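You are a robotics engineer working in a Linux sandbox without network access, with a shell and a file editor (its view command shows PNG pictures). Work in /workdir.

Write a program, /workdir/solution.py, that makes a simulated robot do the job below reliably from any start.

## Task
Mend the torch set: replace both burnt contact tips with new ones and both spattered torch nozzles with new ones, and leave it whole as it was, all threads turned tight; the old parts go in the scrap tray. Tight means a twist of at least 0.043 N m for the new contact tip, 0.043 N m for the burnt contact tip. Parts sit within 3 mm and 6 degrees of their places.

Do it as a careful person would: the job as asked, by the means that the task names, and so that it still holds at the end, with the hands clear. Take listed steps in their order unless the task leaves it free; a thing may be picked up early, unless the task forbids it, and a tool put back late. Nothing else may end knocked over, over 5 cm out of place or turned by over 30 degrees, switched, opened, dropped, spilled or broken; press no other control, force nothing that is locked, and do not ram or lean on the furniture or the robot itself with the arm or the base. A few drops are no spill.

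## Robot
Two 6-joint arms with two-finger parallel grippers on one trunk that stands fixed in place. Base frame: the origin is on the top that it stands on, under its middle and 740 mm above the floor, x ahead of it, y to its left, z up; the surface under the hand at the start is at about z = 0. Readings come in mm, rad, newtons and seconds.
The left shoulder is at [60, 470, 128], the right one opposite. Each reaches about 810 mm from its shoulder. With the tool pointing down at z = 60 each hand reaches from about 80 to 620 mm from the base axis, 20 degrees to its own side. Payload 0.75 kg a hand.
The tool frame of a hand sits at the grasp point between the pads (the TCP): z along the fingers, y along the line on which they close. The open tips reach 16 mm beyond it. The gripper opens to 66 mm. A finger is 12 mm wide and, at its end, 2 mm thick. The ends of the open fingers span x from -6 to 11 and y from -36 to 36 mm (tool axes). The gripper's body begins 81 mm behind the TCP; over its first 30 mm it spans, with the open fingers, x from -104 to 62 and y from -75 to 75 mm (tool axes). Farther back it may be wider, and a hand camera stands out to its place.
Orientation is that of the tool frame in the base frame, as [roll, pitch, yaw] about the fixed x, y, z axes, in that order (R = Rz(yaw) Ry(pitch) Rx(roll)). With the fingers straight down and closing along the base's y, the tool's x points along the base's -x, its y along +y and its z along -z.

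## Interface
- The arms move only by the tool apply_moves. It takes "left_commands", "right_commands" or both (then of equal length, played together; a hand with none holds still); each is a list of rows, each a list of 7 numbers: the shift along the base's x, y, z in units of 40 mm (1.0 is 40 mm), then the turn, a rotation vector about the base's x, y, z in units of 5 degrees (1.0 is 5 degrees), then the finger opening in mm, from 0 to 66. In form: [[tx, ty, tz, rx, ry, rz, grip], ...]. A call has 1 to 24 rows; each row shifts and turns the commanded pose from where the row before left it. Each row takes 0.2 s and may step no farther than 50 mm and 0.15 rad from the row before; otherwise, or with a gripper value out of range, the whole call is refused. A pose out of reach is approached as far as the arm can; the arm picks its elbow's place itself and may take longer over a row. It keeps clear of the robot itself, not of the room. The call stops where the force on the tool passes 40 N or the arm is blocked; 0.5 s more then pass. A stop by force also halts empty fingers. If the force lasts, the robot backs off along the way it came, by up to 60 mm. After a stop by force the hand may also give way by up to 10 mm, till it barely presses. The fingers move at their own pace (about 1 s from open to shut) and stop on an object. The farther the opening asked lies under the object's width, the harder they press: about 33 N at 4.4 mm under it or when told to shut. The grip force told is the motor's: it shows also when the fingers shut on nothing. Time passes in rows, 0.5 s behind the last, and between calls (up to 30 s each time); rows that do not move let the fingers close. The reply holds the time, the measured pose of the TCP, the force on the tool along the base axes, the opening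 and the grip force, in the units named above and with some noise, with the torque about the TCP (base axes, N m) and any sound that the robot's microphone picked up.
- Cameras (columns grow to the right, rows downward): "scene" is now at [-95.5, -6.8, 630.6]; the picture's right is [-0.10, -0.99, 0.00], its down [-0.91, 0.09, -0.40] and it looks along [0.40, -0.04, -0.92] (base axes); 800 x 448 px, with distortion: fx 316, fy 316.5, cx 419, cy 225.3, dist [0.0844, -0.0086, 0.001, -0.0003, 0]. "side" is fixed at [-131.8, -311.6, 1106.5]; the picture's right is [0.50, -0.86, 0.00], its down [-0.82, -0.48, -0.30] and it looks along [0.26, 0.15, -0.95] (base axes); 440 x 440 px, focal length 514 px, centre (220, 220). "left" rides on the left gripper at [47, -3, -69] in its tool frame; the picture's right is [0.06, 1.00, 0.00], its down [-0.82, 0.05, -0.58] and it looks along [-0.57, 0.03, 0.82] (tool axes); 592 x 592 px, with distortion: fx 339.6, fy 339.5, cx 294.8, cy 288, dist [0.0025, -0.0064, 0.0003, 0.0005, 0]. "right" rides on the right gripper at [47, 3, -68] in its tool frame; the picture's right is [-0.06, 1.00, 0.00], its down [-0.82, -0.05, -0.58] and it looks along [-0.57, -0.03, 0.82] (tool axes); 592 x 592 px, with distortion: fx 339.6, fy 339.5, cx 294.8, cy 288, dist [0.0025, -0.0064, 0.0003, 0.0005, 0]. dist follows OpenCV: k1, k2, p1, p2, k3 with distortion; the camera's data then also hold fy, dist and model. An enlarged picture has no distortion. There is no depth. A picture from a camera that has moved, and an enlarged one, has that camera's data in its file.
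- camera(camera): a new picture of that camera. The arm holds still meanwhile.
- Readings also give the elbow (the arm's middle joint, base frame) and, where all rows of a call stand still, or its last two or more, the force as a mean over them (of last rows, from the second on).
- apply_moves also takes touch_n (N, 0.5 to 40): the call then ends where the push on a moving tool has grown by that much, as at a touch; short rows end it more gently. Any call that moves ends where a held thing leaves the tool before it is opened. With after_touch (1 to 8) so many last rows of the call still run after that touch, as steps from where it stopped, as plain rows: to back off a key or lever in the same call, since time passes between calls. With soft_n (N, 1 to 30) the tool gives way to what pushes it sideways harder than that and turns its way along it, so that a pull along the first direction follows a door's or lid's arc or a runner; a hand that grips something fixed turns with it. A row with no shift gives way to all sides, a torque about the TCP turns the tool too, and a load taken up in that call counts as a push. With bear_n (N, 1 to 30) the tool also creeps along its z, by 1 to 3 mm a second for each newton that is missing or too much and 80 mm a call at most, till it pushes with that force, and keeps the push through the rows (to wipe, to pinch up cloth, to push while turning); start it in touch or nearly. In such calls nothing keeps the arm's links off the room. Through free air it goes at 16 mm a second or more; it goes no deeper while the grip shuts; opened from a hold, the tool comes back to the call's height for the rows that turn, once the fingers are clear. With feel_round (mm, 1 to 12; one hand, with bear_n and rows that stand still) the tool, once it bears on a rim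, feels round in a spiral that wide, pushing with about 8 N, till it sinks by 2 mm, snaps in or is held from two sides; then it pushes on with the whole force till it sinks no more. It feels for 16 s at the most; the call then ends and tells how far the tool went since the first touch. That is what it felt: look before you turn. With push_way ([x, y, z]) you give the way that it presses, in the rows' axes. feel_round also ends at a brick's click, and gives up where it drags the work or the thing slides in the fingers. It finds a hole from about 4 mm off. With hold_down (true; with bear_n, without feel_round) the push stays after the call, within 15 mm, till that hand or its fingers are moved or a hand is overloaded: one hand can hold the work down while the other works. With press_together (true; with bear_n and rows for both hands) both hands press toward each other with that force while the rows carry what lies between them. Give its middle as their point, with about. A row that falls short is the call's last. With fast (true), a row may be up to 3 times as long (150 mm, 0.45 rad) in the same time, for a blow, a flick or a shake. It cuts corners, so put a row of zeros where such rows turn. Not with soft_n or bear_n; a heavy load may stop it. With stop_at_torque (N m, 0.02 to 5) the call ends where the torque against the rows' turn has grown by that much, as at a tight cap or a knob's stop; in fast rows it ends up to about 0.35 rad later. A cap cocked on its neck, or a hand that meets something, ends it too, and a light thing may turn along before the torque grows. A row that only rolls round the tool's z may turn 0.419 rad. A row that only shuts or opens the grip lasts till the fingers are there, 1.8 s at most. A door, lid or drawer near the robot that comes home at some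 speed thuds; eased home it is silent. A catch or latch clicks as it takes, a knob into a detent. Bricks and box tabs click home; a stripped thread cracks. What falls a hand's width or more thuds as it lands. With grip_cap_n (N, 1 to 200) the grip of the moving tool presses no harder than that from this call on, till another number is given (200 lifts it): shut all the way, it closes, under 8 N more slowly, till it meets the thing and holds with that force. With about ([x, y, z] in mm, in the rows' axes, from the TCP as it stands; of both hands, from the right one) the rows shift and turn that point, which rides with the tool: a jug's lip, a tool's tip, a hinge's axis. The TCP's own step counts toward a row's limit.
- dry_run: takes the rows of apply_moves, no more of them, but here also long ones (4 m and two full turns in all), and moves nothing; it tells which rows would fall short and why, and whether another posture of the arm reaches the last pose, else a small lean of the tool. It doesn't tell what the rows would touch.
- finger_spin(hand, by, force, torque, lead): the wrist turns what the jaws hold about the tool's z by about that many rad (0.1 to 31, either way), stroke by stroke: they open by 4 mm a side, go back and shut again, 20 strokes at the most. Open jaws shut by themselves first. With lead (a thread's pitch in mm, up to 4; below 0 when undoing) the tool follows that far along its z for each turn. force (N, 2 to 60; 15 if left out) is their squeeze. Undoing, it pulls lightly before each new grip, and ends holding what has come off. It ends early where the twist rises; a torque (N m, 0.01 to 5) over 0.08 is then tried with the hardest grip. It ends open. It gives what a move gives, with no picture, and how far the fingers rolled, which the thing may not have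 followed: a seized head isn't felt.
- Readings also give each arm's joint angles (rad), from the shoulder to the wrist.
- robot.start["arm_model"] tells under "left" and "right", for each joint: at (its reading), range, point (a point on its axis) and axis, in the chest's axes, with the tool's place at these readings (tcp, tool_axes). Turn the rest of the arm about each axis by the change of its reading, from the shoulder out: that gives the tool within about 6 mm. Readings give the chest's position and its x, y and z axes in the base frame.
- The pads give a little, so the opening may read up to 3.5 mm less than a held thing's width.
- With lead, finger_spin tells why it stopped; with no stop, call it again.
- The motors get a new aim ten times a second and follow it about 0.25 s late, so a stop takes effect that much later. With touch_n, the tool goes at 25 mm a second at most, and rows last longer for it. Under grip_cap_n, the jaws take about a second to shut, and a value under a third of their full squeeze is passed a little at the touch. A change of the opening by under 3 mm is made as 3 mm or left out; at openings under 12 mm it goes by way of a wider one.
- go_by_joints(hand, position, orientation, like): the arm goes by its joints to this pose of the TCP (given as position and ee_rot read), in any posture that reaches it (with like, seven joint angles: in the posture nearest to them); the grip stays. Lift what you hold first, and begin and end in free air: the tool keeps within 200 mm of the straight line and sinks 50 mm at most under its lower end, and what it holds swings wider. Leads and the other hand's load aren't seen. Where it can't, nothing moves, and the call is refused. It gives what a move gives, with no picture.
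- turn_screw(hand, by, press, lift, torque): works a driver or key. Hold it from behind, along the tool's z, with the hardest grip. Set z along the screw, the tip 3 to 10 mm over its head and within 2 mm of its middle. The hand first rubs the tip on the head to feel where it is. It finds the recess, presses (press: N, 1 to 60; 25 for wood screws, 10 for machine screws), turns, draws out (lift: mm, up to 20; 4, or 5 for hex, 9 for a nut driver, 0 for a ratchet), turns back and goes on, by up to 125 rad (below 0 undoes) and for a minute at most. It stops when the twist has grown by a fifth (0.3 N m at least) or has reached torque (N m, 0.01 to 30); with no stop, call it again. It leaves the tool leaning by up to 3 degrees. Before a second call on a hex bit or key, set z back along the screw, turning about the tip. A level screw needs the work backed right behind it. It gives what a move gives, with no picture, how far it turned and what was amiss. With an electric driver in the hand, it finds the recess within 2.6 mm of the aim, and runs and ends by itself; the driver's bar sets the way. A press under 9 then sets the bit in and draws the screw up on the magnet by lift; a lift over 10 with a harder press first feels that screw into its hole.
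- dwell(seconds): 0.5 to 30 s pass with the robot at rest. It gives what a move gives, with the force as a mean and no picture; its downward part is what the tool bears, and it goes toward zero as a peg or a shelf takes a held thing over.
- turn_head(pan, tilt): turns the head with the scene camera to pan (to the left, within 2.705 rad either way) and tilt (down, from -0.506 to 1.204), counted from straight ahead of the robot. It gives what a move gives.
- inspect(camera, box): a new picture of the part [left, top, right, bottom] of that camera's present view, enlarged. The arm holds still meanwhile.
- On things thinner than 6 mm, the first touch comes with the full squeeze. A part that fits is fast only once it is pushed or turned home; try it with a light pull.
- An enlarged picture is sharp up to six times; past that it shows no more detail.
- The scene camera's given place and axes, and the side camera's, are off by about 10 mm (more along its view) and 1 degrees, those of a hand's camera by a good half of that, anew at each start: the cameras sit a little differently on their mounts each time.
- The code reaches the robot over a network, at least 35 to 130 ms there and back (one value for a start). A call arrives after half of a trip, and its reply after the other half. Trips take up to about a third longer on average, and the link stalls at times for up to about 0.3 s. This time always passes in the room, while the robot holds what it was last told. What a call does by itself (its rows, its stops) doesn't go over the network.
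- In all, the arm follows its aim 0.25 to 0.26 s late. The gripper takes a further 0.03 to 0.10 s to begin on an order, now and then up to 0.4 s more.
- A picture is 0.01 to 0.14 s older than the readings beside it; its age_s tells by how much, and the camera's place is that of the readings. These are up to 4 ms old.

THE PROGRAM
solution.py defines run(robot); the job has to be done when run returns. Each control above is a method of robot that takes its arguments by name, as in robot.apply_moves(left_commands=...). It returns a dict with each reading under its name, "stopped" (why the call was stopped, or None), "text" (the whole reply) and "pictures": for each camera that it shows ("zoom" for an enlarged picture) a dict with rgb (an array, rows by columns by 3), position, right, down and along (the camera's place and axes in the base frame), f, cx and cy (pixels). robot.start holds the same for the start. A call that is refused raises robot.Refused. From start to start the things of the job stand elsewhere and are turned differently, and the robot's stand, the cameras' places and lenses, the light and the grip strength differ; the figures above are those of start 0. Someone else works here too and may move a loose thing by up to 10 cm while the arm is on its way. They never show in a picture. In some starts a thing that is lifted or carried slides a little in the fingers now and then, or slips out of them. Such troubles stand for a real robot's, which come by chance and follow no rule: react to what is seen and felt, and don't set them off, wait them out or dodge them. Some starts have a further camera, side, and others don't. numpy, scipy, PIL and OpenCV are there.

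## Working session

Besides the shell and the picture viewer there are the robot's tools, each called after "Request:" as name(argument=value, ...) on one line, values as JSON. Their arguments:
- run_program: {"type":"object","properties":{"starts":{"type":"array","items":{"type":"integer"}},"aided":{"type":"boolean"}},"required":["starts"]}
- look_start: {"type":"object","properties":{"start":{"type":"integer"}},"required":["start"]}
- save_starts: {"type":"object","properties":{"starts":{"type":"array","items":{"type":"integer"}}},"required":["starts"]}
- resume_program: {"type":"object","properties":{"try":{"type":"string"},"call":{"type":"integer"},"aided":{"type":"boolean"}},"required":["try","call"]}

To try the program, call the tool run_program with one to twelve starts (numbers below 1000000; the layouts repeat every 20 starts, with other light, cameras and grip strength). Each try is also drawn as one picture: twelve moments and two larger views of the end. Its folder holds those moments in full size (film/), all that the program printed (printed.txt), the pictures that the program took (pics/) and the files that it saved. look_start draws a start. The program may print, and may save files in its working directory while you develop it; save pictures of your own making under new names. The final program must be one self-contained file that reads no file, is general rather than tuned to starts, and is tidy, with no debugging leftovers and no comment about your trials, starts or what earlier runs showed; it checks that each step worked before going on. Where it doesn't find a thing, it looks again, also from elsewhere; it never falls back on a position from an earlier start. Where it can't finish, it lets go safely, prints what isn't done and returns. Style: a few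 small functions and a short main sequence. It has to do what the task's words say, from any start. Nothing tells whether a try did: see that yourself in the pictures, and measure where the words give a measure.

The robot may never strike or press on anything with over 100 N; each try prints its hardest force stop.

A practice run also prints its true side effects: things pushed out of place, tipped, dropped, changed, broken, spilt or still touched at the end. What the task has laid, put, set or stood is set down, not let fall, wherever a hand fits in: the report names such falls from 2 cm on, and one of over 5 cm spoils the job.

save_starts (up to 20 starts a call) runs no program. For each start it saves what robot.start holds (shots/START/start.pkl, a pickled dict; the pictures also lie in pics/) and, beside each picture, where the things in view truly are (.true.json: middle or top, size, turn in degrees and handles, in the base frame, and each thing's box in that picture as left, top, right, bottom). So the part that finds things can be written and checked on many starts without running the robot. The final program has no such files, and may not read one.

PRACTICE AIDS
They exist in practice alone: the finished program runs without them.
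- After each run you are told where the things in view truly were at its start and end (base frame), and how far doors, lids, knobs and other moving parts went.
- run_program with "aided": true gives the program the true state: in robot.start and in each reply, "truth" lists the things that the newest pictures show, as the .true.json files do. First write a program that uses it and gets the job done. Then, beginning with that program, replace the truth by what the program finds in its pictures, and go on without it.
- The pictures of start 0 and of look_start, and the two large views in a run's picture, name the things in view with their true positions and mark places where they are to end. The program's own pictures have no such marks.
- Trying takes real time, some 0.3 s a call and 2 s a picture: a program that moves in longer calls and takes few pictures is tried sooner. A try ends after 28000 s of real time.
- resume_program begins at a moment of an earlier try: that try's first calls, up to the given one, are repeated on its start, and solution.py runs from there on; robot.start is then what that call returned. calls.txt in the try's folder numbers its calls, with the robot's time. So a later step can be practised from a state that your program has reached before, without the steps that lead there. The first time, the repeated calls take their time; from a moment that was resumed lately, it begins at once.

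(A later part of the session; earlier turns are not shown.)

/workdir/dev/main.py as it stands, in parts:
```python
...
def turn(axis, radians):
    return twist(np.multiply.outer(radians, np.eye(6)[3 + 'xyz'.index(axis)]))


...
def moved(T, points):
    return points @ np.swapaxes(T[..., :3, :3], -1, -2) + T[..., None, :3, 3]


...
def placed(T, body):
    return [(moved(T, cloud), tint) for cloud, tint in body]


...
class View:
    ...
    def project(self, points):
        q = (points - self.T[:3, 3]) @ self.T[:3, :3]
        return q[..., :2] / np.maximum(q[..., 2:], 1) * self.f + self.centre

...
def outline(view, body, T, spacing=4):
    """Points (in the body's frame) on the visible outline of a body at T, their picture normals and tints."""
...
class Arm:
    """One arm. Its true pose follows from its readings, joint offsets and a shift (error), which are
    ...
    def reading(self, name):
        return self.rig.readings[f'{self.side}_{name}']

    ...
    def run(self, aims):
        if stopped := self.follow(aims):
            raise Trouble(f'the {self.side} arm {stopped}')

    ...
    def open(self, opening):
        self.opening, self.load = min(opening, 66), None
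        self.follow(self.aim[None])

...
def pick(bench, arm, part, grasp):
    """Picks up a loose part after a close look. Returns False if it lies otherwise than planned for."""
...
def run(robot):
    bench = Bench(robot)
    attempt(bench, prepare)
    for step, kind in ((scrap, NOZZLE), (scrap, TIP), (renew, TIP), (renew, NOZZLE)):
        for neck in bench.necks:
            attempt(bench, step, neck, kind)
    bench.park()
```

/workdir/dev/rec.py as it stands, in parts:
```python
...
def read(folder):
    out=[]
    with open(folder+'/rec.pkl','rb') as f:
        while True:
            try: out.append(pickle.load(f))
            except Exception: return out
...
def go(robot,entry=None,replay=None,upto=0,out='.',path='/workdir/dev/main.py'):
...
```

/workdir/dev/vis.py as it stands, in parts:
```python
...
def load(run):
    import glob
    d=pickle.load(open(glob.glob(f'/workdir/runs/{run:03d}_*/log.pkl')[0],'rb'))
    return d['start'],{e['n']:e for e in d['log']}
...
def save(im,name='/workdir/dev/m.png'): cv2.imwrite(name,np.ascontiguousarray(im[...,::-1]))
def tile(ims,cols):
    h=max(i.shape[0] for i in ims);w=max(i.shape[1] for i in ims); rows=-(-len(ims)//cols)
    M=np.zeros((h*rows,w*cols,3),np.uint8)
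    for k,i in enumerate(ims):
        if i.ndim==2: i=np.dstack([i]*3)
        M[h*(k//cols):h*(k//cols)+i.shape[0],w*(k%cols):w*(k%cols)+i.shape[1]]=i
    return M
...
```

View /workdir/runs/014_start0/film.png

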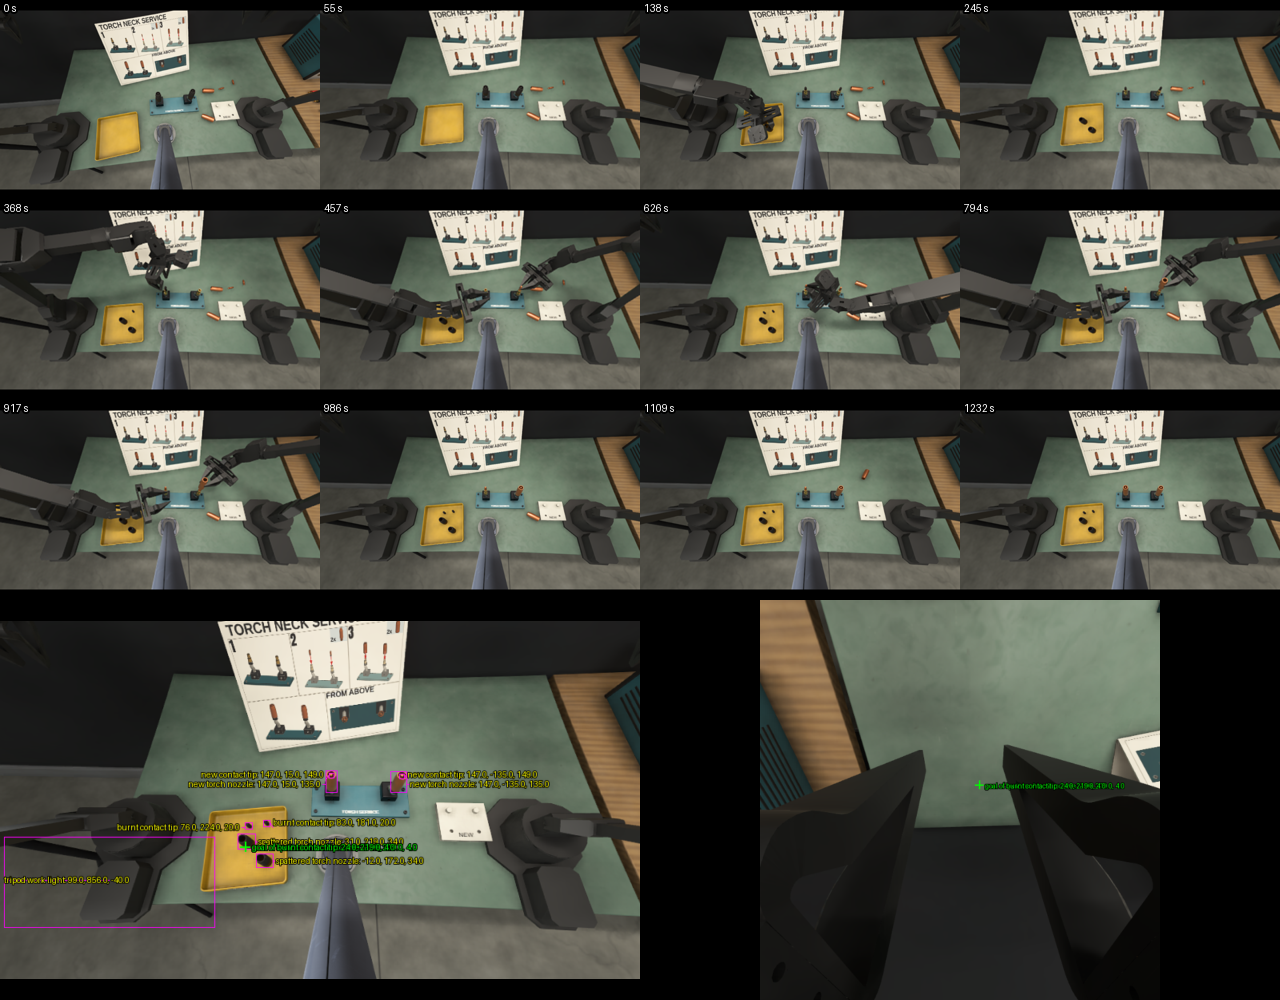

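```bash
cd /workdir; L=runs/014_start0/log.txt; f(){ sed -E 's/ +/ /g; s/\[ /[/g' | cut -c1-150; }; n=$(grep -n "> renew" $L | head -1 | cut -d: -f1); awk -v n=$n 'NR>n' $L | sed -n '/> pick/,/> renew/p' | head -118 | grep -v "travel\|survey" | f | cut -d' ' -f1,3- | sed 's/ dq.*F/ F/' | head -100
```

```text
269 > pick 
273 glide r [230. -342.4 63.5] miss [0.9 0.6 0.2] 0.3 F [-0.1, -0.1, -0.2]
274 fit 0.98 [2.1 -4.7 0.3 -0.3 0.7 -0. ] at [232.5 -344.6 1.9]
274 fit 0.76 [-2. -3.6 -1. 0.4 -0. 0. ] at [232.5 -345.3 3. ]
274 > grab 
276 glide r [232.3 -343.3 28.2] miss [-0.4 -1. 0.3] 0.2 F [0.8, 0.0, -1.1]
277 glide r [232.3 -343.3 28.2] miss [-0.5 -0.1 -0.7] 0.3 F [1.2, -0.5, 0.4]
278 glide r [232.3 -343.3 28.2] miss [0.4 -0.2 -0.3] 0.2 F [0.0, -0.5, -1.5]
279 glide r [232.4 -343.9 13.8] miss [0.5 0.5 0.9] 0.2 F [-0.4, -0.7, 1.5]
280 shut w 8.4 f 33.0 p [233.3 -343.6 14.7]
281 glide r [232.4 -343.9 43.8] miss [0.2 0.3 0.1] 0.4 F [1.6, 1.1, 0.3]
281 > put_on 
282 glide r [232.6 -343.6 212.5] miss [-1.4 -0.5 1. ] 0.2 F [-0.3, 1.1, -0.9]
285 glide r [157.6 -148. 174.7] miss [0.3 -0.4 -0.4] 0.7 F [-0.2, 1.0, -0.3]
289 glide l [95.1 8.3 192.6] miss [-1.2 -0.2 -0.6] 0.5 F [0.0, -0.1, 0.2]
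290 fit 0.89 [3. 3. 3.2 0.1 1. -0.2] at [92.2 3.6 194.4]
290 learn left err [-25.3 7.2 10.4 56.9 34.3 35.9] [15.9 -5.8 1.3] res [1.6, 1.5, 1.1, 1.4, 0.7]
292 fit 0.74 [1. 0.1 -0.6 -0. 0. -0. ] at [149. -138.6 0.4]
292 fit 0.77 [0.1 -0.5 -0. -0. 0. -0. ] at [150.5 -138.9 0.2]
292 fit 0.93 [-0.6 1.5 2.8 1.3 0.3 -0. ] at [150.8 -140.5 177.5]
292 watch [0.7 -1.7 177.5] lean [-1.6 0.8]
293 glide r [156.1 -147.1 156.7] miss [0.8 -0. -0.9] 0.6 F [0.3, 0.3, 0.2]
294 glide r [156.1 -147.1 156.7] miss [0.1 0.4 -0.7] 0.3 F [0.7, 0.5, -1.5]
295 glide r [156.1 -147.1 156.7] miss [0.2 0.4 0.3] 0.2 F [-1.5, 0.0, -0.6]
296 glide r [156.1 -147.1 156.7] miss [-0.3 0.2 -0.4] 0.3 F [-1.1, -0.3, -1.1]
297 glide r [156.1 -147.1 156.7] miss [-0.6 0.1 -0.6] 0.1 F [-0.8, -1.1, -0.8]
298 glide r [156.1 -147.1 156.7] miss [0.5 0.8 0.6] 0.3 F [0.8, 1.5, -0.9]
300 fit 0.76 [0.3 0.3 -0.3 -0. 0. -0. ] at [149.6 -138.4 0. ]
300 fit 0.77 [0.1 -0.5 -0.1 -0. 0. -0. ] at [150.5 -138.9 0.2]
300 fit 0.71 [0. 0.1 0.2 -0.6 0.2 0. ] at [150.6 -138.1 160.9]
300 watch [0.5 0.7 160.9] lean [0. -0.8]
301 glide r [156.1 -147. 156.5] miss [0.6 0.4 -0.9] 0.2 F [-0.1, 0.0, -0.4]
302 glide r [156.1 -147. 156.5] miss [-0.1 -0.2 -0.2] 0.2 F [0.2, 0.3, -0.2]
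304 fit 0.75 [0.2 0.4 -0.5 -0. 0. -0. ] at [149.7 -138.2 0.2]
304 fit 0.82 [0.2 -0.4 0.1 -0. -0. 0. ] at [150.5 -139. 0.1]
304 fit 0.64 [-0. -0.2 -0.1 0.7 -0.4 -0. ] at [149.9 -138.8 159.6]
304 watch [-0.2 -0.1 159.6] lean [-0.2 1. ]
305 glide r [156.1 -147.1 148.5] miss [0.1 0.3 1.8] 0.3 F [-0.9, 1.1, 1.4]
307 fit 0.81 [0.2 0.4 -0.6 -0. 0. -0. ] at [149.7 -138.1 0.1]
307 fit 0.82 [0.2 -0.4 0.2 -0. -0. 0. ] at [150.5 -138.9 0. ]
307 fit 0.56 [0.9 1.4 0.3 8.9 -4.7 -0. ] at [150.3 -140.1 154.1]
307 watch [0.3 -1.4 154.1] lean [-2. 9.6]
308 glide r [155.8 -144.7 154.9] miss [-0. -1.6 -5.9] 2.3 F [3.4, -5.3, -8.1]
309 glide r [155.8 -144.7 154.9] miss [-0. -1.6 -5.8] 1.9 F [1.8, -5.0, -10.5]
310 glide r [155.8 -144.7 154.9] miss [-0. -1.5 -5.7] 1.7 F [3.5, -6.7, -13.7]
311 glide r [155.8 -144.7 154.9] miss [-0. -1.5 -5.7] 1.6 F [4.5, -5.3, -13.1]
312 glide r [155.8 -144.7 154.9] miss [-0. -1.5 -5.6] 1.6 F [1.8, -4.6, -13.4]
313 glide r [155.8 -144.7 154.9] miss [-0.1 -1.5 -5.5] 1.6 F [5.3, -3.4, -15.1]
315 fit 0.79 [0.2 0.5 -0.7 -0. 0. -0. ] at [149.6 -138. 0.2]
315 fit 0.78 [0.2 -0.4 0.1 -0. 0. -0. ] at [150.5 -138.9 0.1]
315 fit 0.58 [-1.3 -1.9 -0.5 -4.4 2.8 0. ] at [149.8 -137.9 153.9]
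315 watch [-0.3 0.8 153.9] lean [1.3 -3.8]
317 glide r [183.9 -178.7 146. ] miss [2.2 2.4 2.8] 2.0 F [3.0, -0.7, 1.8]
318 glide l [95.6 12.1 285.6] miss [-1.7 -0.3 -3.6] 0.7 F [-0.2, -0.4, -0.6]
322 glide l [260. 470. 335.] miss [0.1 -0.4 -1.1] 0.1 F [1.0, -0.7, -1.9]
323 glide r [184.2 -176.7 334.8] miss [-4.4 -0.6 6.7] 1.6 F [-1.7, 0.2, 0.3]
326 glide r [260. -470. 335.] miss [-4.1 2.7 4.1] 1.6 F [-1.0, -0.1, -1.0]
326 > tighten 
330 glide r [150. -138.7 225. ] miss [-5.2 -2.4 8.4] 1.2 F [0.2, 1.0, 1.3]
331 fit 0.88 [0.5 -0.2 0.1 0.1 -0.1 -0.1] at [144.4 -141.5 233.3]
331 learn right err [-11.8 -0.8 0.3 -5.6 -4. 42.3] [-1.9 -1.2 -1.7] res [0.8, 1.4, 0.6, 0.6, 0.1]
333 glide r [150. -138.7 190. ] miss [-3.6 -1.3 1.5] 0.5 F [0.1, 0.0, -1.3]
334 glide r [150. -138.7 190. ] miss [-1.5 -1.6 1. ] 0.8 F [0.6, 0.1, -1.5]
335 glide r [150. -138.7 190. ] miss [-1.1 0.4 0.9] 0.2 F [0.7, 0.5, -1.9]
336 glide r [150. -138.7 190. ] miss [-0.7 0.5 0.2] 0.4 F [-0.2, 0.6, -1.3]
337 roll -3.7 q6 -2.74 p [147.4 -138.2 190.5] Tz -0.04 F [0.2, 0.6, -2.2] w 20.2
338 glide r [150. -138.7 166. ] miss [-1.6 -0.1 0.1] 0.3 F [1.4, 0.9, -0.1]
339 glide r [150. -138.7 166. ] miss [-0.6 -0.2 0.1] 0.3 F [-0.2, 0.6, -0.3]
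340 shut w 8.6 f 23.3 p [148.8 -139.3 166.4]
341 roll 5.5 q6 2.74 p [150.3 -139.1 166. ] Tz 0.0 F [1.3, 1.3, -2.4] w 8.8
343 roll -5.5 q6 -2.74 p [148.3 -139.1 166.7] Tz 0.0 F [1.4, 1.8, 0.3] w 19.9
344 glide r [150. -138.7 166. ] miss [-0.3 -0.3 -0.5] 0.5 F [0.5, 0.1, -0.6]
345 shut w 8.8 f 22.4 p [149.1 -138.9 165.6]
346 roll 5.5 q6 2.74 p [150.6 -139.1 165.1] Tz 0.0 F [2.3, 0.9, -1.4] w 8.8
348 roll -5.5 q6 -2.74 p [149.3 -138.7 165.7] Tz 0.01 F [0.7, 1.6, 0.2] w 19.7
349 glide r [150. -138.7 166. ] miss [-0.3 -0. -0. ] 0.5 F [0.4, 0.7, -0.5]
350 shut w 8.8 f 23.3 p [149.4 -138.9 166.1]
351 roll 5.5 q6 2.74 p [150.5 -139. 165.8] Tz 0.01 F [0.4, 0.5, -6.2] w 8.8
353 roll -5.5 q6 -2.74 p [149.2 -139.1 166.1] Tz 0.0 F [-0.1, -0.3, -2.3] w 19.7
354 glide r [150. -138.7 166. ] miss [1.1 0.5 1.1] 0.6 F [-0.4, 1.2, -0.3]
355 glide r [150. -138.7 166. ] miss [-1.8 -0. 6.1] 1.5 F [-0.2, 0.1, -0.5]
356 glide r [150. -138.7 166. ] miss [-0.3 -0.7 -0.3] 0.2 F [0.6, 0.7, -0.5]
357 glide r [150. -138.7 166. ] miss [-0. 0.3 0.5] 0.3 F [0.3, 0.9, -1.0]
358 shut w 8.8 f 22.8 p [149.9 -138.4 166.5]
359 STOP stopped in row 9 (right hand): the torque grew by the amount asked; the commanded pose is now the measured one
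359 roll 5.5 q6 0.12 p [150.7 -137.3 166.2] Tz -0.09 F [-0.9, 1.3, 1.4] w 8.8
361 roll -2.9 q6 -2.75 p [150.6 -139. 167.6] Tz 0.0 F [-0.1, -3.0, -1.5] w 19.7
362 glide r [150. -138.7 166. ] miss [-1. 0.6 3.4] 2.0 F [-0.8, -0.4, -2.4]
363 glide r [150. -138.7 166. ] miss [0. -1.1 5.5] 1.2 F [-0.1, -2.2, -1.0]
364 glide r [150. -138.7 166. ] miss [-0.7 -0.7 5.6] 0.9 F [-0.9, -1.7, -1.0]
365 glide r [150. -138.7 166. ] miss [-1. -0.9 4.1] 1.1 F [-0.2, -1.7, -2.1]
366 glide r [150. -138.7 166. ] miss [-0.8 -1.1 4.5] 1.2 F [-0.4, -1.1, -0.8]
367 glide r [150. -138.7 166. ] miss [-0.2 -1.6 5.3] 0.9 F [-0.7, -1.3, -0.4]
368 shut w 8.8 f 22.3 p [148.6 -140. 172.1]
369 STOP stopped in row 2 (right hand): the torque grew by the amount asked; the commanded pose is now the measured one
369 roll 5.5 q6 -2.69 p [148.3 -139.9 172.2] Tz -0.05 F [-0.2, -1.0, -0.5] w 8.8
372 glide r [148.7 -139.4 217.2] miss [-0.4 -0.9 8.9] 1.7 F [0.5, 0.9, 1.1]
376 glide r [260. -470. 335.] miss [-0.3 -0.2 0.9] 1.1 F [1.3, -0.4, 1.5]
377 fit 0.81 [0.2 -0.4 0.1 0. 0. -0. ] at [150.5 -138.9 0.1]
377 fit 0.76 [-0. 0. -2.1 -0. 0.5 -0. ] at [150. -138.7 146.9]
```

```bash
cd /workdir; L=runs/014_start0/log.txt; f(){ sed -E 's/ +/ /g; s/\[ /[/g' | cut -c1-170; }; sed -n '/> renew right nozzle/,$p' $L | grep "watch\|STOP\|TEXT\|height_on\|shut\|> p" | f | cut -d' ' -f1,3- | awk 'NR<=36 || NR>60'
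```

```text
484 > pick 
493 shut w 23.5 f 32.3 p [250.6 -294.3 17.9]
494 > put_on 
505 watch [1.3 -2.1 208.1] lean [1.5 -0. ]
511 watch [-0.4 0.7 200.9] lean [-3.1 1.3]
519 watch [-0.1 -0.1 198.9] lean [-0.3 -0.1]
522 watch [-0.1 0.2 147.4] lean [-0.3 -0.5]
525 watch [-0.1 0.2 147.4] lean [-0.2 -0.5]
528 watch [-0. 0.2 147.3] lean [-0.2 -0.5]
531 watch [-0. 0.2 147.3] lean [-0.3 -0.4]
534 watch [0. 0.2 147.3] lean [-0.2 -0.5]
537 watch [0. 0.1 147.2] lean [-0.2 -0.4]
540 watch [-0. 0.2 147.3] lean [-0.2 -0.4]
543 watch [-0. 0.2 147.3] lean [-0.2 -0.4]
546 watch [0.1 0.3 146.4] lean [-0. -0.3]
570 > pick 
582 shut w 23.5 f 33.2 p [317.3 -312.9 18.9]
583 > put_on 
594 watch [-0.2 -0.3 208.9] lean [-0.2 -0.9]
598 watch [0.3 0.3 202.3] lean [-0.3 1. ]
603 watch [-0.4 -0. 198.1] lean [-0.3 -0.2]
606 watch [-0.4 0.5 144.8] lean [-0.7 -0.2]
617 > push_home 
631 shut w 23.9 f 32.8 p [148.9 -138.8 152.1]
632 TEXT heard: snap
639 height_on 135.34031183308355
642 > pick 
653 shut w 23.5 f 33.5 p [67.9 -223.8 19. ]
654 > put_on 
666 watch [-1.2 -1. 211.9] lean [1.1 0.2]
674 watch [1.6 0.3 198. ] lean [0.1 -0.1]
682 watch [0.3 0.8 196.7] lean [0.2 0.1]
686 watch [-0.1 -0.2 197.6] lean [-0.1 0.1]
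689 watch [0.2 -0.3 147.7] lean [-0.3 -0.3]
692 watch [0.1 -0.4 147.7] lean [-0.3 -0.6]
695 watch [0.2 -0.4 147.4] lean [-0.3 -0.6]
```

```bash
cd /workdir/dev; mkdir -p tmp; cat > t14.py <<'E'
import rec,pickle,numpy as np,sys,time
D=[]
def entry(m,R):
    f=m.Arm.follow
    def follow(a,aims,**k):
        q0=a.q; a0=a.aim.copy(); t0=R.t; r=f(a,aims,**k); D.append(dict(n=R.n,side=a.side,q0=q0,a0=a0,aims=aims,q1=a.q,stop=r,w=a.reading('width'),F=a.reading('contact_force'),dt=R.t-t0,extra=a.extra_slack.copy())); return r
    m.Arm.follow=follow; m.run(R)
t=time.time(); rec.go(None,entry,'/workdir/runs/014_start0',10**6,'tmp','/workdir/runs/014_start0/main_copy.py'); print(time.time()-t,len(D)); pickle.dump(D,open('tmp/D.pkl','wb'))
E
OMP_NUM_THREADS=1 python t14.py; tail -2 tmp/log.txt; python - <<'E'
import pickle,numpy as np
np.set_printoptions(precision=0,suppress=True,linewidth=200)
D=pickle.load(open('/workdir/dev/tmp/D.pkl','rb'))
for d in D:
    if 59<=d['n']<=65 or 293<=d['n']<=302:
        print(d['n'],len(d['aims']),'%.1f'%d['dt'],'push',(d['aims'][-2]-d['q0'])*1e3,'moved',(d['q1']-d['q0'])*1e3,'push-end',(d['aims'][-2]-d['q1'])*1e3,'rest-end',(d['aims'][-1]-d['q1'])*1e3)
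E
```

```text
renew: the nozzle does not go on the neck
renew: the nozzle does not go on the neck
44.52289795875549 549
814 t1232   height_on 136.6844206280183
814 t1232  END real 44
59 4 1.4 push [-13.  31. -32.  14. -40. -24.] moved [-10.  35. -15.   8. -30. -15.] push-end [ -4.  -4. -17.   6. -11.  -9.] rest-end [ -1. -28.  -6.   3.  -5.  -5.]
60 4 1.4 push [ -1. -52.  -6.   8. -14. -13.] moved [  0.  -7.   2.   4. -12.  -5.] push-end [ -1. -45.  -8.   4.  -2.  -7.] rest-end [ -1. -22.  -8.   0.   5.  -2.]
61 4 1.5 push [ -1.   1. -19.  -0.  12.  -2.] moved [-1.  5.  1.  4. 10. -2.] push-end [ -0.  -3. -20.  -4.   2.  -0.] rest-end [ -0. -25.  -9.  -4.  -2.  -0.]
62 4 1.3 push [ -0. -25. -22.  -8.  -7.   6.] moved [-0. -0. -8. -2. -2.  0.] push-end [ -0. -25. -14.  -6.  -5.   6.] rest-end [ -0. -25.  -2.  -3.  -1.  -0.]
63 4 1.5 push [ -0. -25.  10.  -9.  -1.   7.] moved [-0. -1. 18. -1. -1.  1.] push-end [ -0. -24.  -8.  -8.   0.   6.] rest-end [ -0. -24. -18.  -3.   0.  -0.]
64 4 1.4 push [ -0. -24. -28.  -9.   0.   7.] moved [-1.  0. -6. -4. -3. -2.] push-end [  0. -24. -22.  -6.   3.   8.] rest-end [  0. -24. -17.  -0.   3.   2.]
65 10 2.6 push [ -8.  67. -67.   6. -31.   1.] moved [ -6.  71. -50.   2. -25.  -1.] push-end [ -2.  -5. -17.   4.  -6.   2.] rest-end [  1. -27.  -9.  -1.  -2.   2.]
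293 6 2.5 push [  9.  79.   9.  21.  20. -81.] moved [  5.  77.   7.  14.  13. -80.] push-end [ 4.  2.  2.  7.  7. -1.] rest-end [  2. -12.  -3.   7.   4.   3.]
294 4 1.5 push [  5. -12.   5.  12.  10.   7.] moved [ 3. -1.  3.  5. -1.  7.] push-end [  3. -12.   2.   7.  10.   1.] rest-end [  0. -12.  -4.   4.   6.  -2.]
295 4 1.3 push [ -0. -12.   3.   8.  13.  -5.] moved [-0.  1. -0.  3.  6. -3.] push-end [  0. -13.   3.   5.   7.  -1.] rest-end [  0. -13.  -3.   1.   2.   1.]
296 4 1.5 push [  0. -27.   5.  -2.  -4.   3.] moved [ 1.  0. -1. -5. -1.  3.] push-end [ -0. -27.   6.   3.  -3.  -0.] rest-end [ -0. -13.  -2.   6.   3.  -2.]
297 4 1.3 push [ -3. -28.   8.   9.   3.  -3.] moved [ 0. -1.  4.  4. -2. -2.] push-end [ -3. -27.   3.   5.   4.  -1.] rest-end [ -1. -13.  -5.   3.   4.   0.]
298 4 1.4 push [ -4. -13. -13.   3.  10.   1.] moved [-0. -0. -5.  0.  1.  0.] push-end [ -4. -12.  -8.   3.   8.   1.] rest-end [ -1. -12.  -0.   3.   3.   1.]
301 4 1.9 push [ -4. -33.   7.  -5. -11.  13.] moved [-1. -3.  3. -4. -9. 10.] push-end [ -3. -31.   4.  -1.  -2.   3.] rest-end [  0. -17.  -2.   1.   4.   2.]
302 4 1.4 push [  0. -34.  -2.  -3.   4.   4.] moved [-0. -4. -1. -6.  0.  4.] push-end [  0. -29.  -1.   3.   4.   0.] rest-end [  0. -14.  -1.   6.   4.  -1.]
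```

```bash
cd /workdir/dev; cat > t15.py <<'E'
import pickle,numpy as np,sys
np.set_printoptions(precision=1,suppress=True,linewidth=200)
def feats(q):
    # levers: upper arm, forearm, hand
    from main import turn,KINK
    up=np.sin(q[1]+KINK); fo=np.sin(q[1]+q[2])
    R=turn('y',q[1]+q[2]-np.pi/2)[:3,:3]; D=R@turn('x',q[3])[:3,:3]; z=(D@turn('y',q[4])[:3,:3])[:,0]
    t=np.cross(z,[0,0,-1.]); return up,fo,t[1],t@R[:,0],t@D[:,1]
def analyse(D):
  for j in range(6):
    for sg in(-1,1):
        X=[];Y=[]
        for d in D:
            if len(d['aims'])<4 or not np.allclose(d['aims'][-2],d['aims'][-3]) or d['stop'] or np.linalg.norm(d['F'])>5 or d.get('bad'): continue
            way=d['aims'][-2][j]-d['aims'][-1][j]; mv=d['q1'][j]-d['q0'][j]
            if way*sg>1e-4 and mv*sg>0.004:
                up,fo,h,h4,h5=feats(d['q1'])
                X.append({0:[1,up,fo],1:[1,up,fo,h],2:[1,fo,h],3:[1,h4,abs(h4)],4:[1,h5,abs(h5)],5:[1]}[j]); Y.append((d['aims'][-2][j]-d['q1'][j])*1e3)
        X=np.array(X);Y=np.array(Y); w=np.ones(len(Y))
        for _ in range(5):
            c=np.linalg.lstsq(X*w[:,None],Y*w,rcond=None)[0]; r=Y-X@c; w=1/np.sqrt(1+(r/4)**2)
        print(j+1,sg,len(Y),c,'raw %.1f res %.1f'%(1.48*np.median(abs(Y-np.median(Y))),1.48*np.median(abs(r))))
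if __name__=='__main__':
    D=pickle.load(open('tmp/D.pkl','rb')); bad=False
    for k,d in enumerate(D):
        if d['stop']: bad=True
        if k and d['n']-D[k-1]['n']==2 and not np.allclose(D[k-1]['aims'][-1],D[k-1]['aims'][-2]) and len(D[k-1]['aims'])>8: bad=False
        d['bad']=bad
    for side in('left','right'): print(side); analyse([d for d in D if d['side']==side])
E
python t15.py; cd /workdir; L=runs/014_start0/log.txt; f(){ sed -E 's/ +/ /g; s/\[ /[/g' | cut -c1-150; }; sed -n '/> scrap right contact/,/> discard/p' $L | grep "roll\|shut\|> grab\|plan\|TEXT" | f | head -20;  sed -n '/> scrap right contact/,/> discard/p' $L | tail -5 | f; sed -n '/> push_home/,/height_on/p' $L | grep -A4 "shut" | f
```

```text
125 t170 roll 1.8 q6 2.74 p [150.2 -138.1 190.1] Tz 0.01 F [-0.3, -0.3, -1.3] w 19.5
128 t175 shut w 8.4 f 32.7 p [150. -138.6 166.2]
129 t178 roll -5.5 q6 -2.76 p [149.7 -138.5 167.1] Tz 0.02 F [-0.7, 1.6, 4.9] w 8.6
131 t183 roll 5.5 q6 2.74 p [150.2 -138.7 167.2] Tz 0.01 F [-1.2, -0.1, -0.8] w 19.5
138 t192 shut w 8.6 f 33.4 p [150.2 -139.1 166. ]
139 t196 roll -5.5 q6 -2.75 p [149.3 -138.9 167.2] Tz 0.02 F [-0.7, -3.5, 5.8] w 8.6
141 t200 roll 5.5 q6 2.74 p [150.3 -138.5 167.3] Tz 0.0 F [-0.1, 0.2, -1.8] w 19.5
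148 t210 shut w 8.6 f 33.1 p [150.3 -138.7 166.9]
149 t213 roll -5.5 q6 -2.75 p [149.4 -138.6 168.1] Tz 0.0 F [-0.4, -2.4, 1.8] w 8.6
151 t218 roll 5.5 q6 2.74 p [149.9 -138.9 168. ] Tz -0.06 F [-0.6, -0.5, 0.7] w 19.5
157 t226 shut w 8.6 f 33.6 p [150. -138.9 165.4]
158 t229 roll -5.5 q6 -2.75 p [149.5 -138.9 165.9] Tz 0.0 F [0.2, 1.4, 0.8] w 8.6
165 t243 plan room 4.4 left [150. -138.7 153. ] toolz [-0.2 -0.5 -0.8] w 10 o 26
170 t252 > grab 
178 t265 shut w 8.6 f 33.8 p [150.2 -136.6 165.5]
176 t262 glide l [153.8 -128.8 177. ] miss [-0.2 -0.5 0.2] 0.1 dq [-1. 1. -2. 2. -0. -3.] F [0.4, -0.5, -0.2]
177 t264 glide l [150.9 -136.5 165.2] miss [-1.2 -0.3 0.2] 0.1 dq [-2. 1. -2. -2. 1. -1.] F [-0.9, 1.8, -1.3]
178 t265 shut w 8.6 f 33.8 p [150.2 -136.6 165.5]
179 t267 glide l [150.9 -136.5 193.2] miss [0.7 -0.1 -1.2] 0.3 dq [-1. 1. 2. 5. -3. -5.] F [-0.4, 1.9, -1.6]
179 t267 > discard 
631 t971 shut w 23.9 f 32.8 p [148.9 -138.8 152.1]
632 t975 TEXT heard: snap
634 t979 glide r [148.4 -140.1 187.3] miss [-0.3 2.3 -8. ] 0.4 dq [2. 11. 14. 0. -25. -5.] F [0.1, 2.4, 0.8]
634 t979 > travel right [260. -470. 335.] z [-0. 0. -1.] q [0. -0.5 1.6 0. 2. -0. ]
635 t980 glide r [148.1 -137.8 211. ] miss [-0.4 2. -7.8] 0.8 dq [-0. 10. 14. 5. -21. -13.] F [-1.2, -1.2, -0.6]
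--
806 t1216 shut w 23.5 f 32.9 p [151.8 10.7 152. ]
807 t1220 TEXT heard: snap
809 t1224 glide l [151. 9. 170.2] miss [-1.8 0.1 -14.4] 0.9 dq [-4. 13. 27. 1. -27. 3.] F [-0.7, 0.4, -0.8]
809 t1224 > travel left [260. 470. 335.] z [-0. 0. -1.] q [0.1 -0.5 1.7 -0.1 1.9 0. ]
810 t1226 glide l [149.2 9.1 211. ] miss [-0.6 -1.6 -14. ] 0.7 dq [-2. 10. 31. 1. -33. 6.] F [0.8, -1.4, 0.9]Traceback (most recent call last):
  File "/workdir/dev/t15.py", line 27, in <module>
    if k and d['n']-D[k-1]['n']==2 and not np.allclose(D[k-1]['aims'][-1],D[k-1]['aims'][-2]) and len(D[k-1]['aims'])>8: bad=False
                                                                          ~~~~~~~~~~~~~~^^^^
IndexError: index -2 is out of bounds for axis 0 with size 1
```

```bash
cd /workdir/dev; python - <<'E'
s=open('t15.py').read()
s=s[:s.index("if __name__")]+'''def mark(D,folder):
    import rec
    calls=[(c[0],c[1],c[2].get('stopped')) for c in rec.read(folder)]; bad=True; flags=[]
    for nm,k,st in calls:
        if nm=='go_by_joints': bad=False
        if st or 'bear_n' in k: bad=True
        flags.append(bad)
    for d in D: d['bad']=flags[d['n']]
if __name__=='__main__':
    D=pickle.load(open('tmp/D.pkl','rb')); mark(D,'/workdir/runs/014_start0')
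    for side in('left','right'): print(side); analyse([d for d in D if d['side']==side])
'''
open('t15.py','w').write(s)
E
python t15.py
```

```text
left
1 -1 21 [-5.3 -2.   2.7] raw 1.2 res 1.7
1 1 11 [-7.3 -4.5 11.6] raw 1.9 res 1.6
2 -1 41 [-22.3 -30.5  -2.9  -0.8] raw 13.2 res 2.0
2 1 37 [ 16.5  -4.1 -20.7   1.9] raw 4.9 res 2.2
3 -1 49 [-11.6  -2.8  -4.1] raw 4.3 res 4.7
3 1 36 [ 7.9 -6.5 -3.7] raw 2.9 res 2.9
4 -1 33 [-4.5  4.3 -9.4] raw 4.9 res 4.0
4 1 33 [  2.5 -11.3   3.1] raw 4.0 res 3.0
5 -1 43 [-3.8 -4.1  1. ] raw 2.2 res 1.9
5 1 34 [ 2.4 -7.7  3.4] raw 4.7 res 3.3
6 -1 33 [-4.3] raw 3.3 res 3.3
6 1 28 [5.1] raw 4.6 res 4.2
right
1 -1 19 [  7.4  -8.6 -10.7] raw 1.5 res 1.7
1 1 16 [ 3.4  4.8 -2.7] raw 2.2 res 2.0
2 -1 49 [-10.4 -27.  -15.8  -4.8] raw 6.7 res 2.4
2 1 67 [ 8.4 -4.9 -9.1 -1.3] raw 3.5 res 2.9
3 -1 57 [-3.1 -9.6  2.7] raw 2.6 res 2.1
3 1 63 [ 3.3 -3.7  0.5] raw 2.2 res 2.2
4 -1 33 [ -4.  -11.1  -0.8] raw 6.4 res 2.7
4 1 43 [ 4.3 -5.6  0.9] raw 4.3 res 3.4
5 -1 58 [-3.4 -2.9  2.3] raw 2.7 res 3.0
5 1 50 [ 3.  27.7 32.6] raw 3.3 res 2.7
6 -1 36 [-3.1] raw 4.4 res 4.5
6 1 38 [1.9] raw 4.0 res 4.1
```

```bash
cd /workdir/dev; cat > show.py <<'E'
"""replay a try and draw the fits made at the given call numbers"""
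import rec,sys,numpy as np,cv2,glob,os
from vis import save,tile
def show(folder,ns,size=300,path=None,pick=None,cols=4):
    ims=[]
    def entry(m,R):
        f=m.fit
        def fit(views,body,T,*a,**k):
            r=f(views,body,T,*a,**k)
            if R.n in ns and (pick is None or pick(body)):
                for v in views:
                    im=np.clip(255*(v.rgb/255)**.75,0,255).astype(np.uint8); uv=v.project(np.vstack([c for c,_ in m.placed(r[0],body)]))
                    lo=np.maximum(uv.min(0)-25,0); hi=np.minimum(uv.max(0)+25,im.shape[1::-1]); c=(lo+hi)/2; h=max(hi-lo)/2
                    sc=size/(2*h); M=np.array([[sc,0,size/2-sc*c[0]],[0,sc,size/2-sc*c[1]]]); out=cv2.warpAffine(im,M,(size,size),flags=cv2.INTER_CUBIC)
                    p,n,t=m.outline(v,body,r[0])
                    for u in v.project(m.moved(r[0],p))@M[:,:2].T+M[:,2]: cv2.circle(out,tuple(np.int32(u+.5)),1,(0,255,0),-1)
                    cv2.putText(out,f'{R.n} {r[1]:.2f}',(3,14),0,.5,(255,255,0),1); ims.append(out)
            if R.n>max(ns): raise rec.Done
            return r
        m.fit=fit; m.run(R)
    rec.go(None,entry,folder,10**6,'/workdir/dev/tmp',path or folder+'/main_copy.py')
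    save(tile(ims,min(cols,len(ims))))
if __name__=='__main__':
    show(f'/workdir/runs/{sys.argv[1]}',[int(x) for x in sys.argv[2:]])
E
OMP_NUM_THREADS=1 python show.py 014_start0 17 34 274 304 377; python - <<'E'
import sys; sys.path.insert(0,'/workdir/dev')
import rec
c=rec.read('/workdir/runs/014_start0'); print(c[377][2]['truth'][:3]); print(c[359][2]['time']-c[358][2]['time'],c[351][2]['time']-c[350][2]['time']); print(c[632][2]['text'][-300:])
E
```

```text
[{'name': 'new contact tip', 'centre': [266.0, -418.0, 5.0], 'size': [10.0, 10.0, 32.0], 'yaw': -3.0, 'tilt': 90, 'foot_top_z': [0.0, 10.0]}, {'name': 'new torch nozzle', 'centre': [65.0, -224.0, 13.0], 'size': [25.0, 25.0, 60.0], 'yaw': 151.0, 'tilt': 90, 'foot_top_z': [-1.0, 26.0]}, {'name': 'new contact tip', 'centre': [147.0, -135.0, 149.0], 'size': [10.0, 10.0, 32.0], 'yaw': -73.0, 'tilt': 0, 'foot_top_z': [133.0, 165.0]}]
2.3999999999999773 4.599999999999909
[1.318, -0.026, 0.0, 1.887, 0.009, 1.257, 0.92]
right_elbow: [73.0, -420.1, 429.0]
right joints allow a turn about the tool's z of: [2.094, -3.84]
chest position: [0.0, -0.0, 128.0]
chest axes: [[1.0, 0.0, 0.0001], [0.0, 1.0, -0.0001], [-0.0001, 0.0001, 1.0]]
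head pan, tilt: [0.0, 1.201]
heard: snap
```

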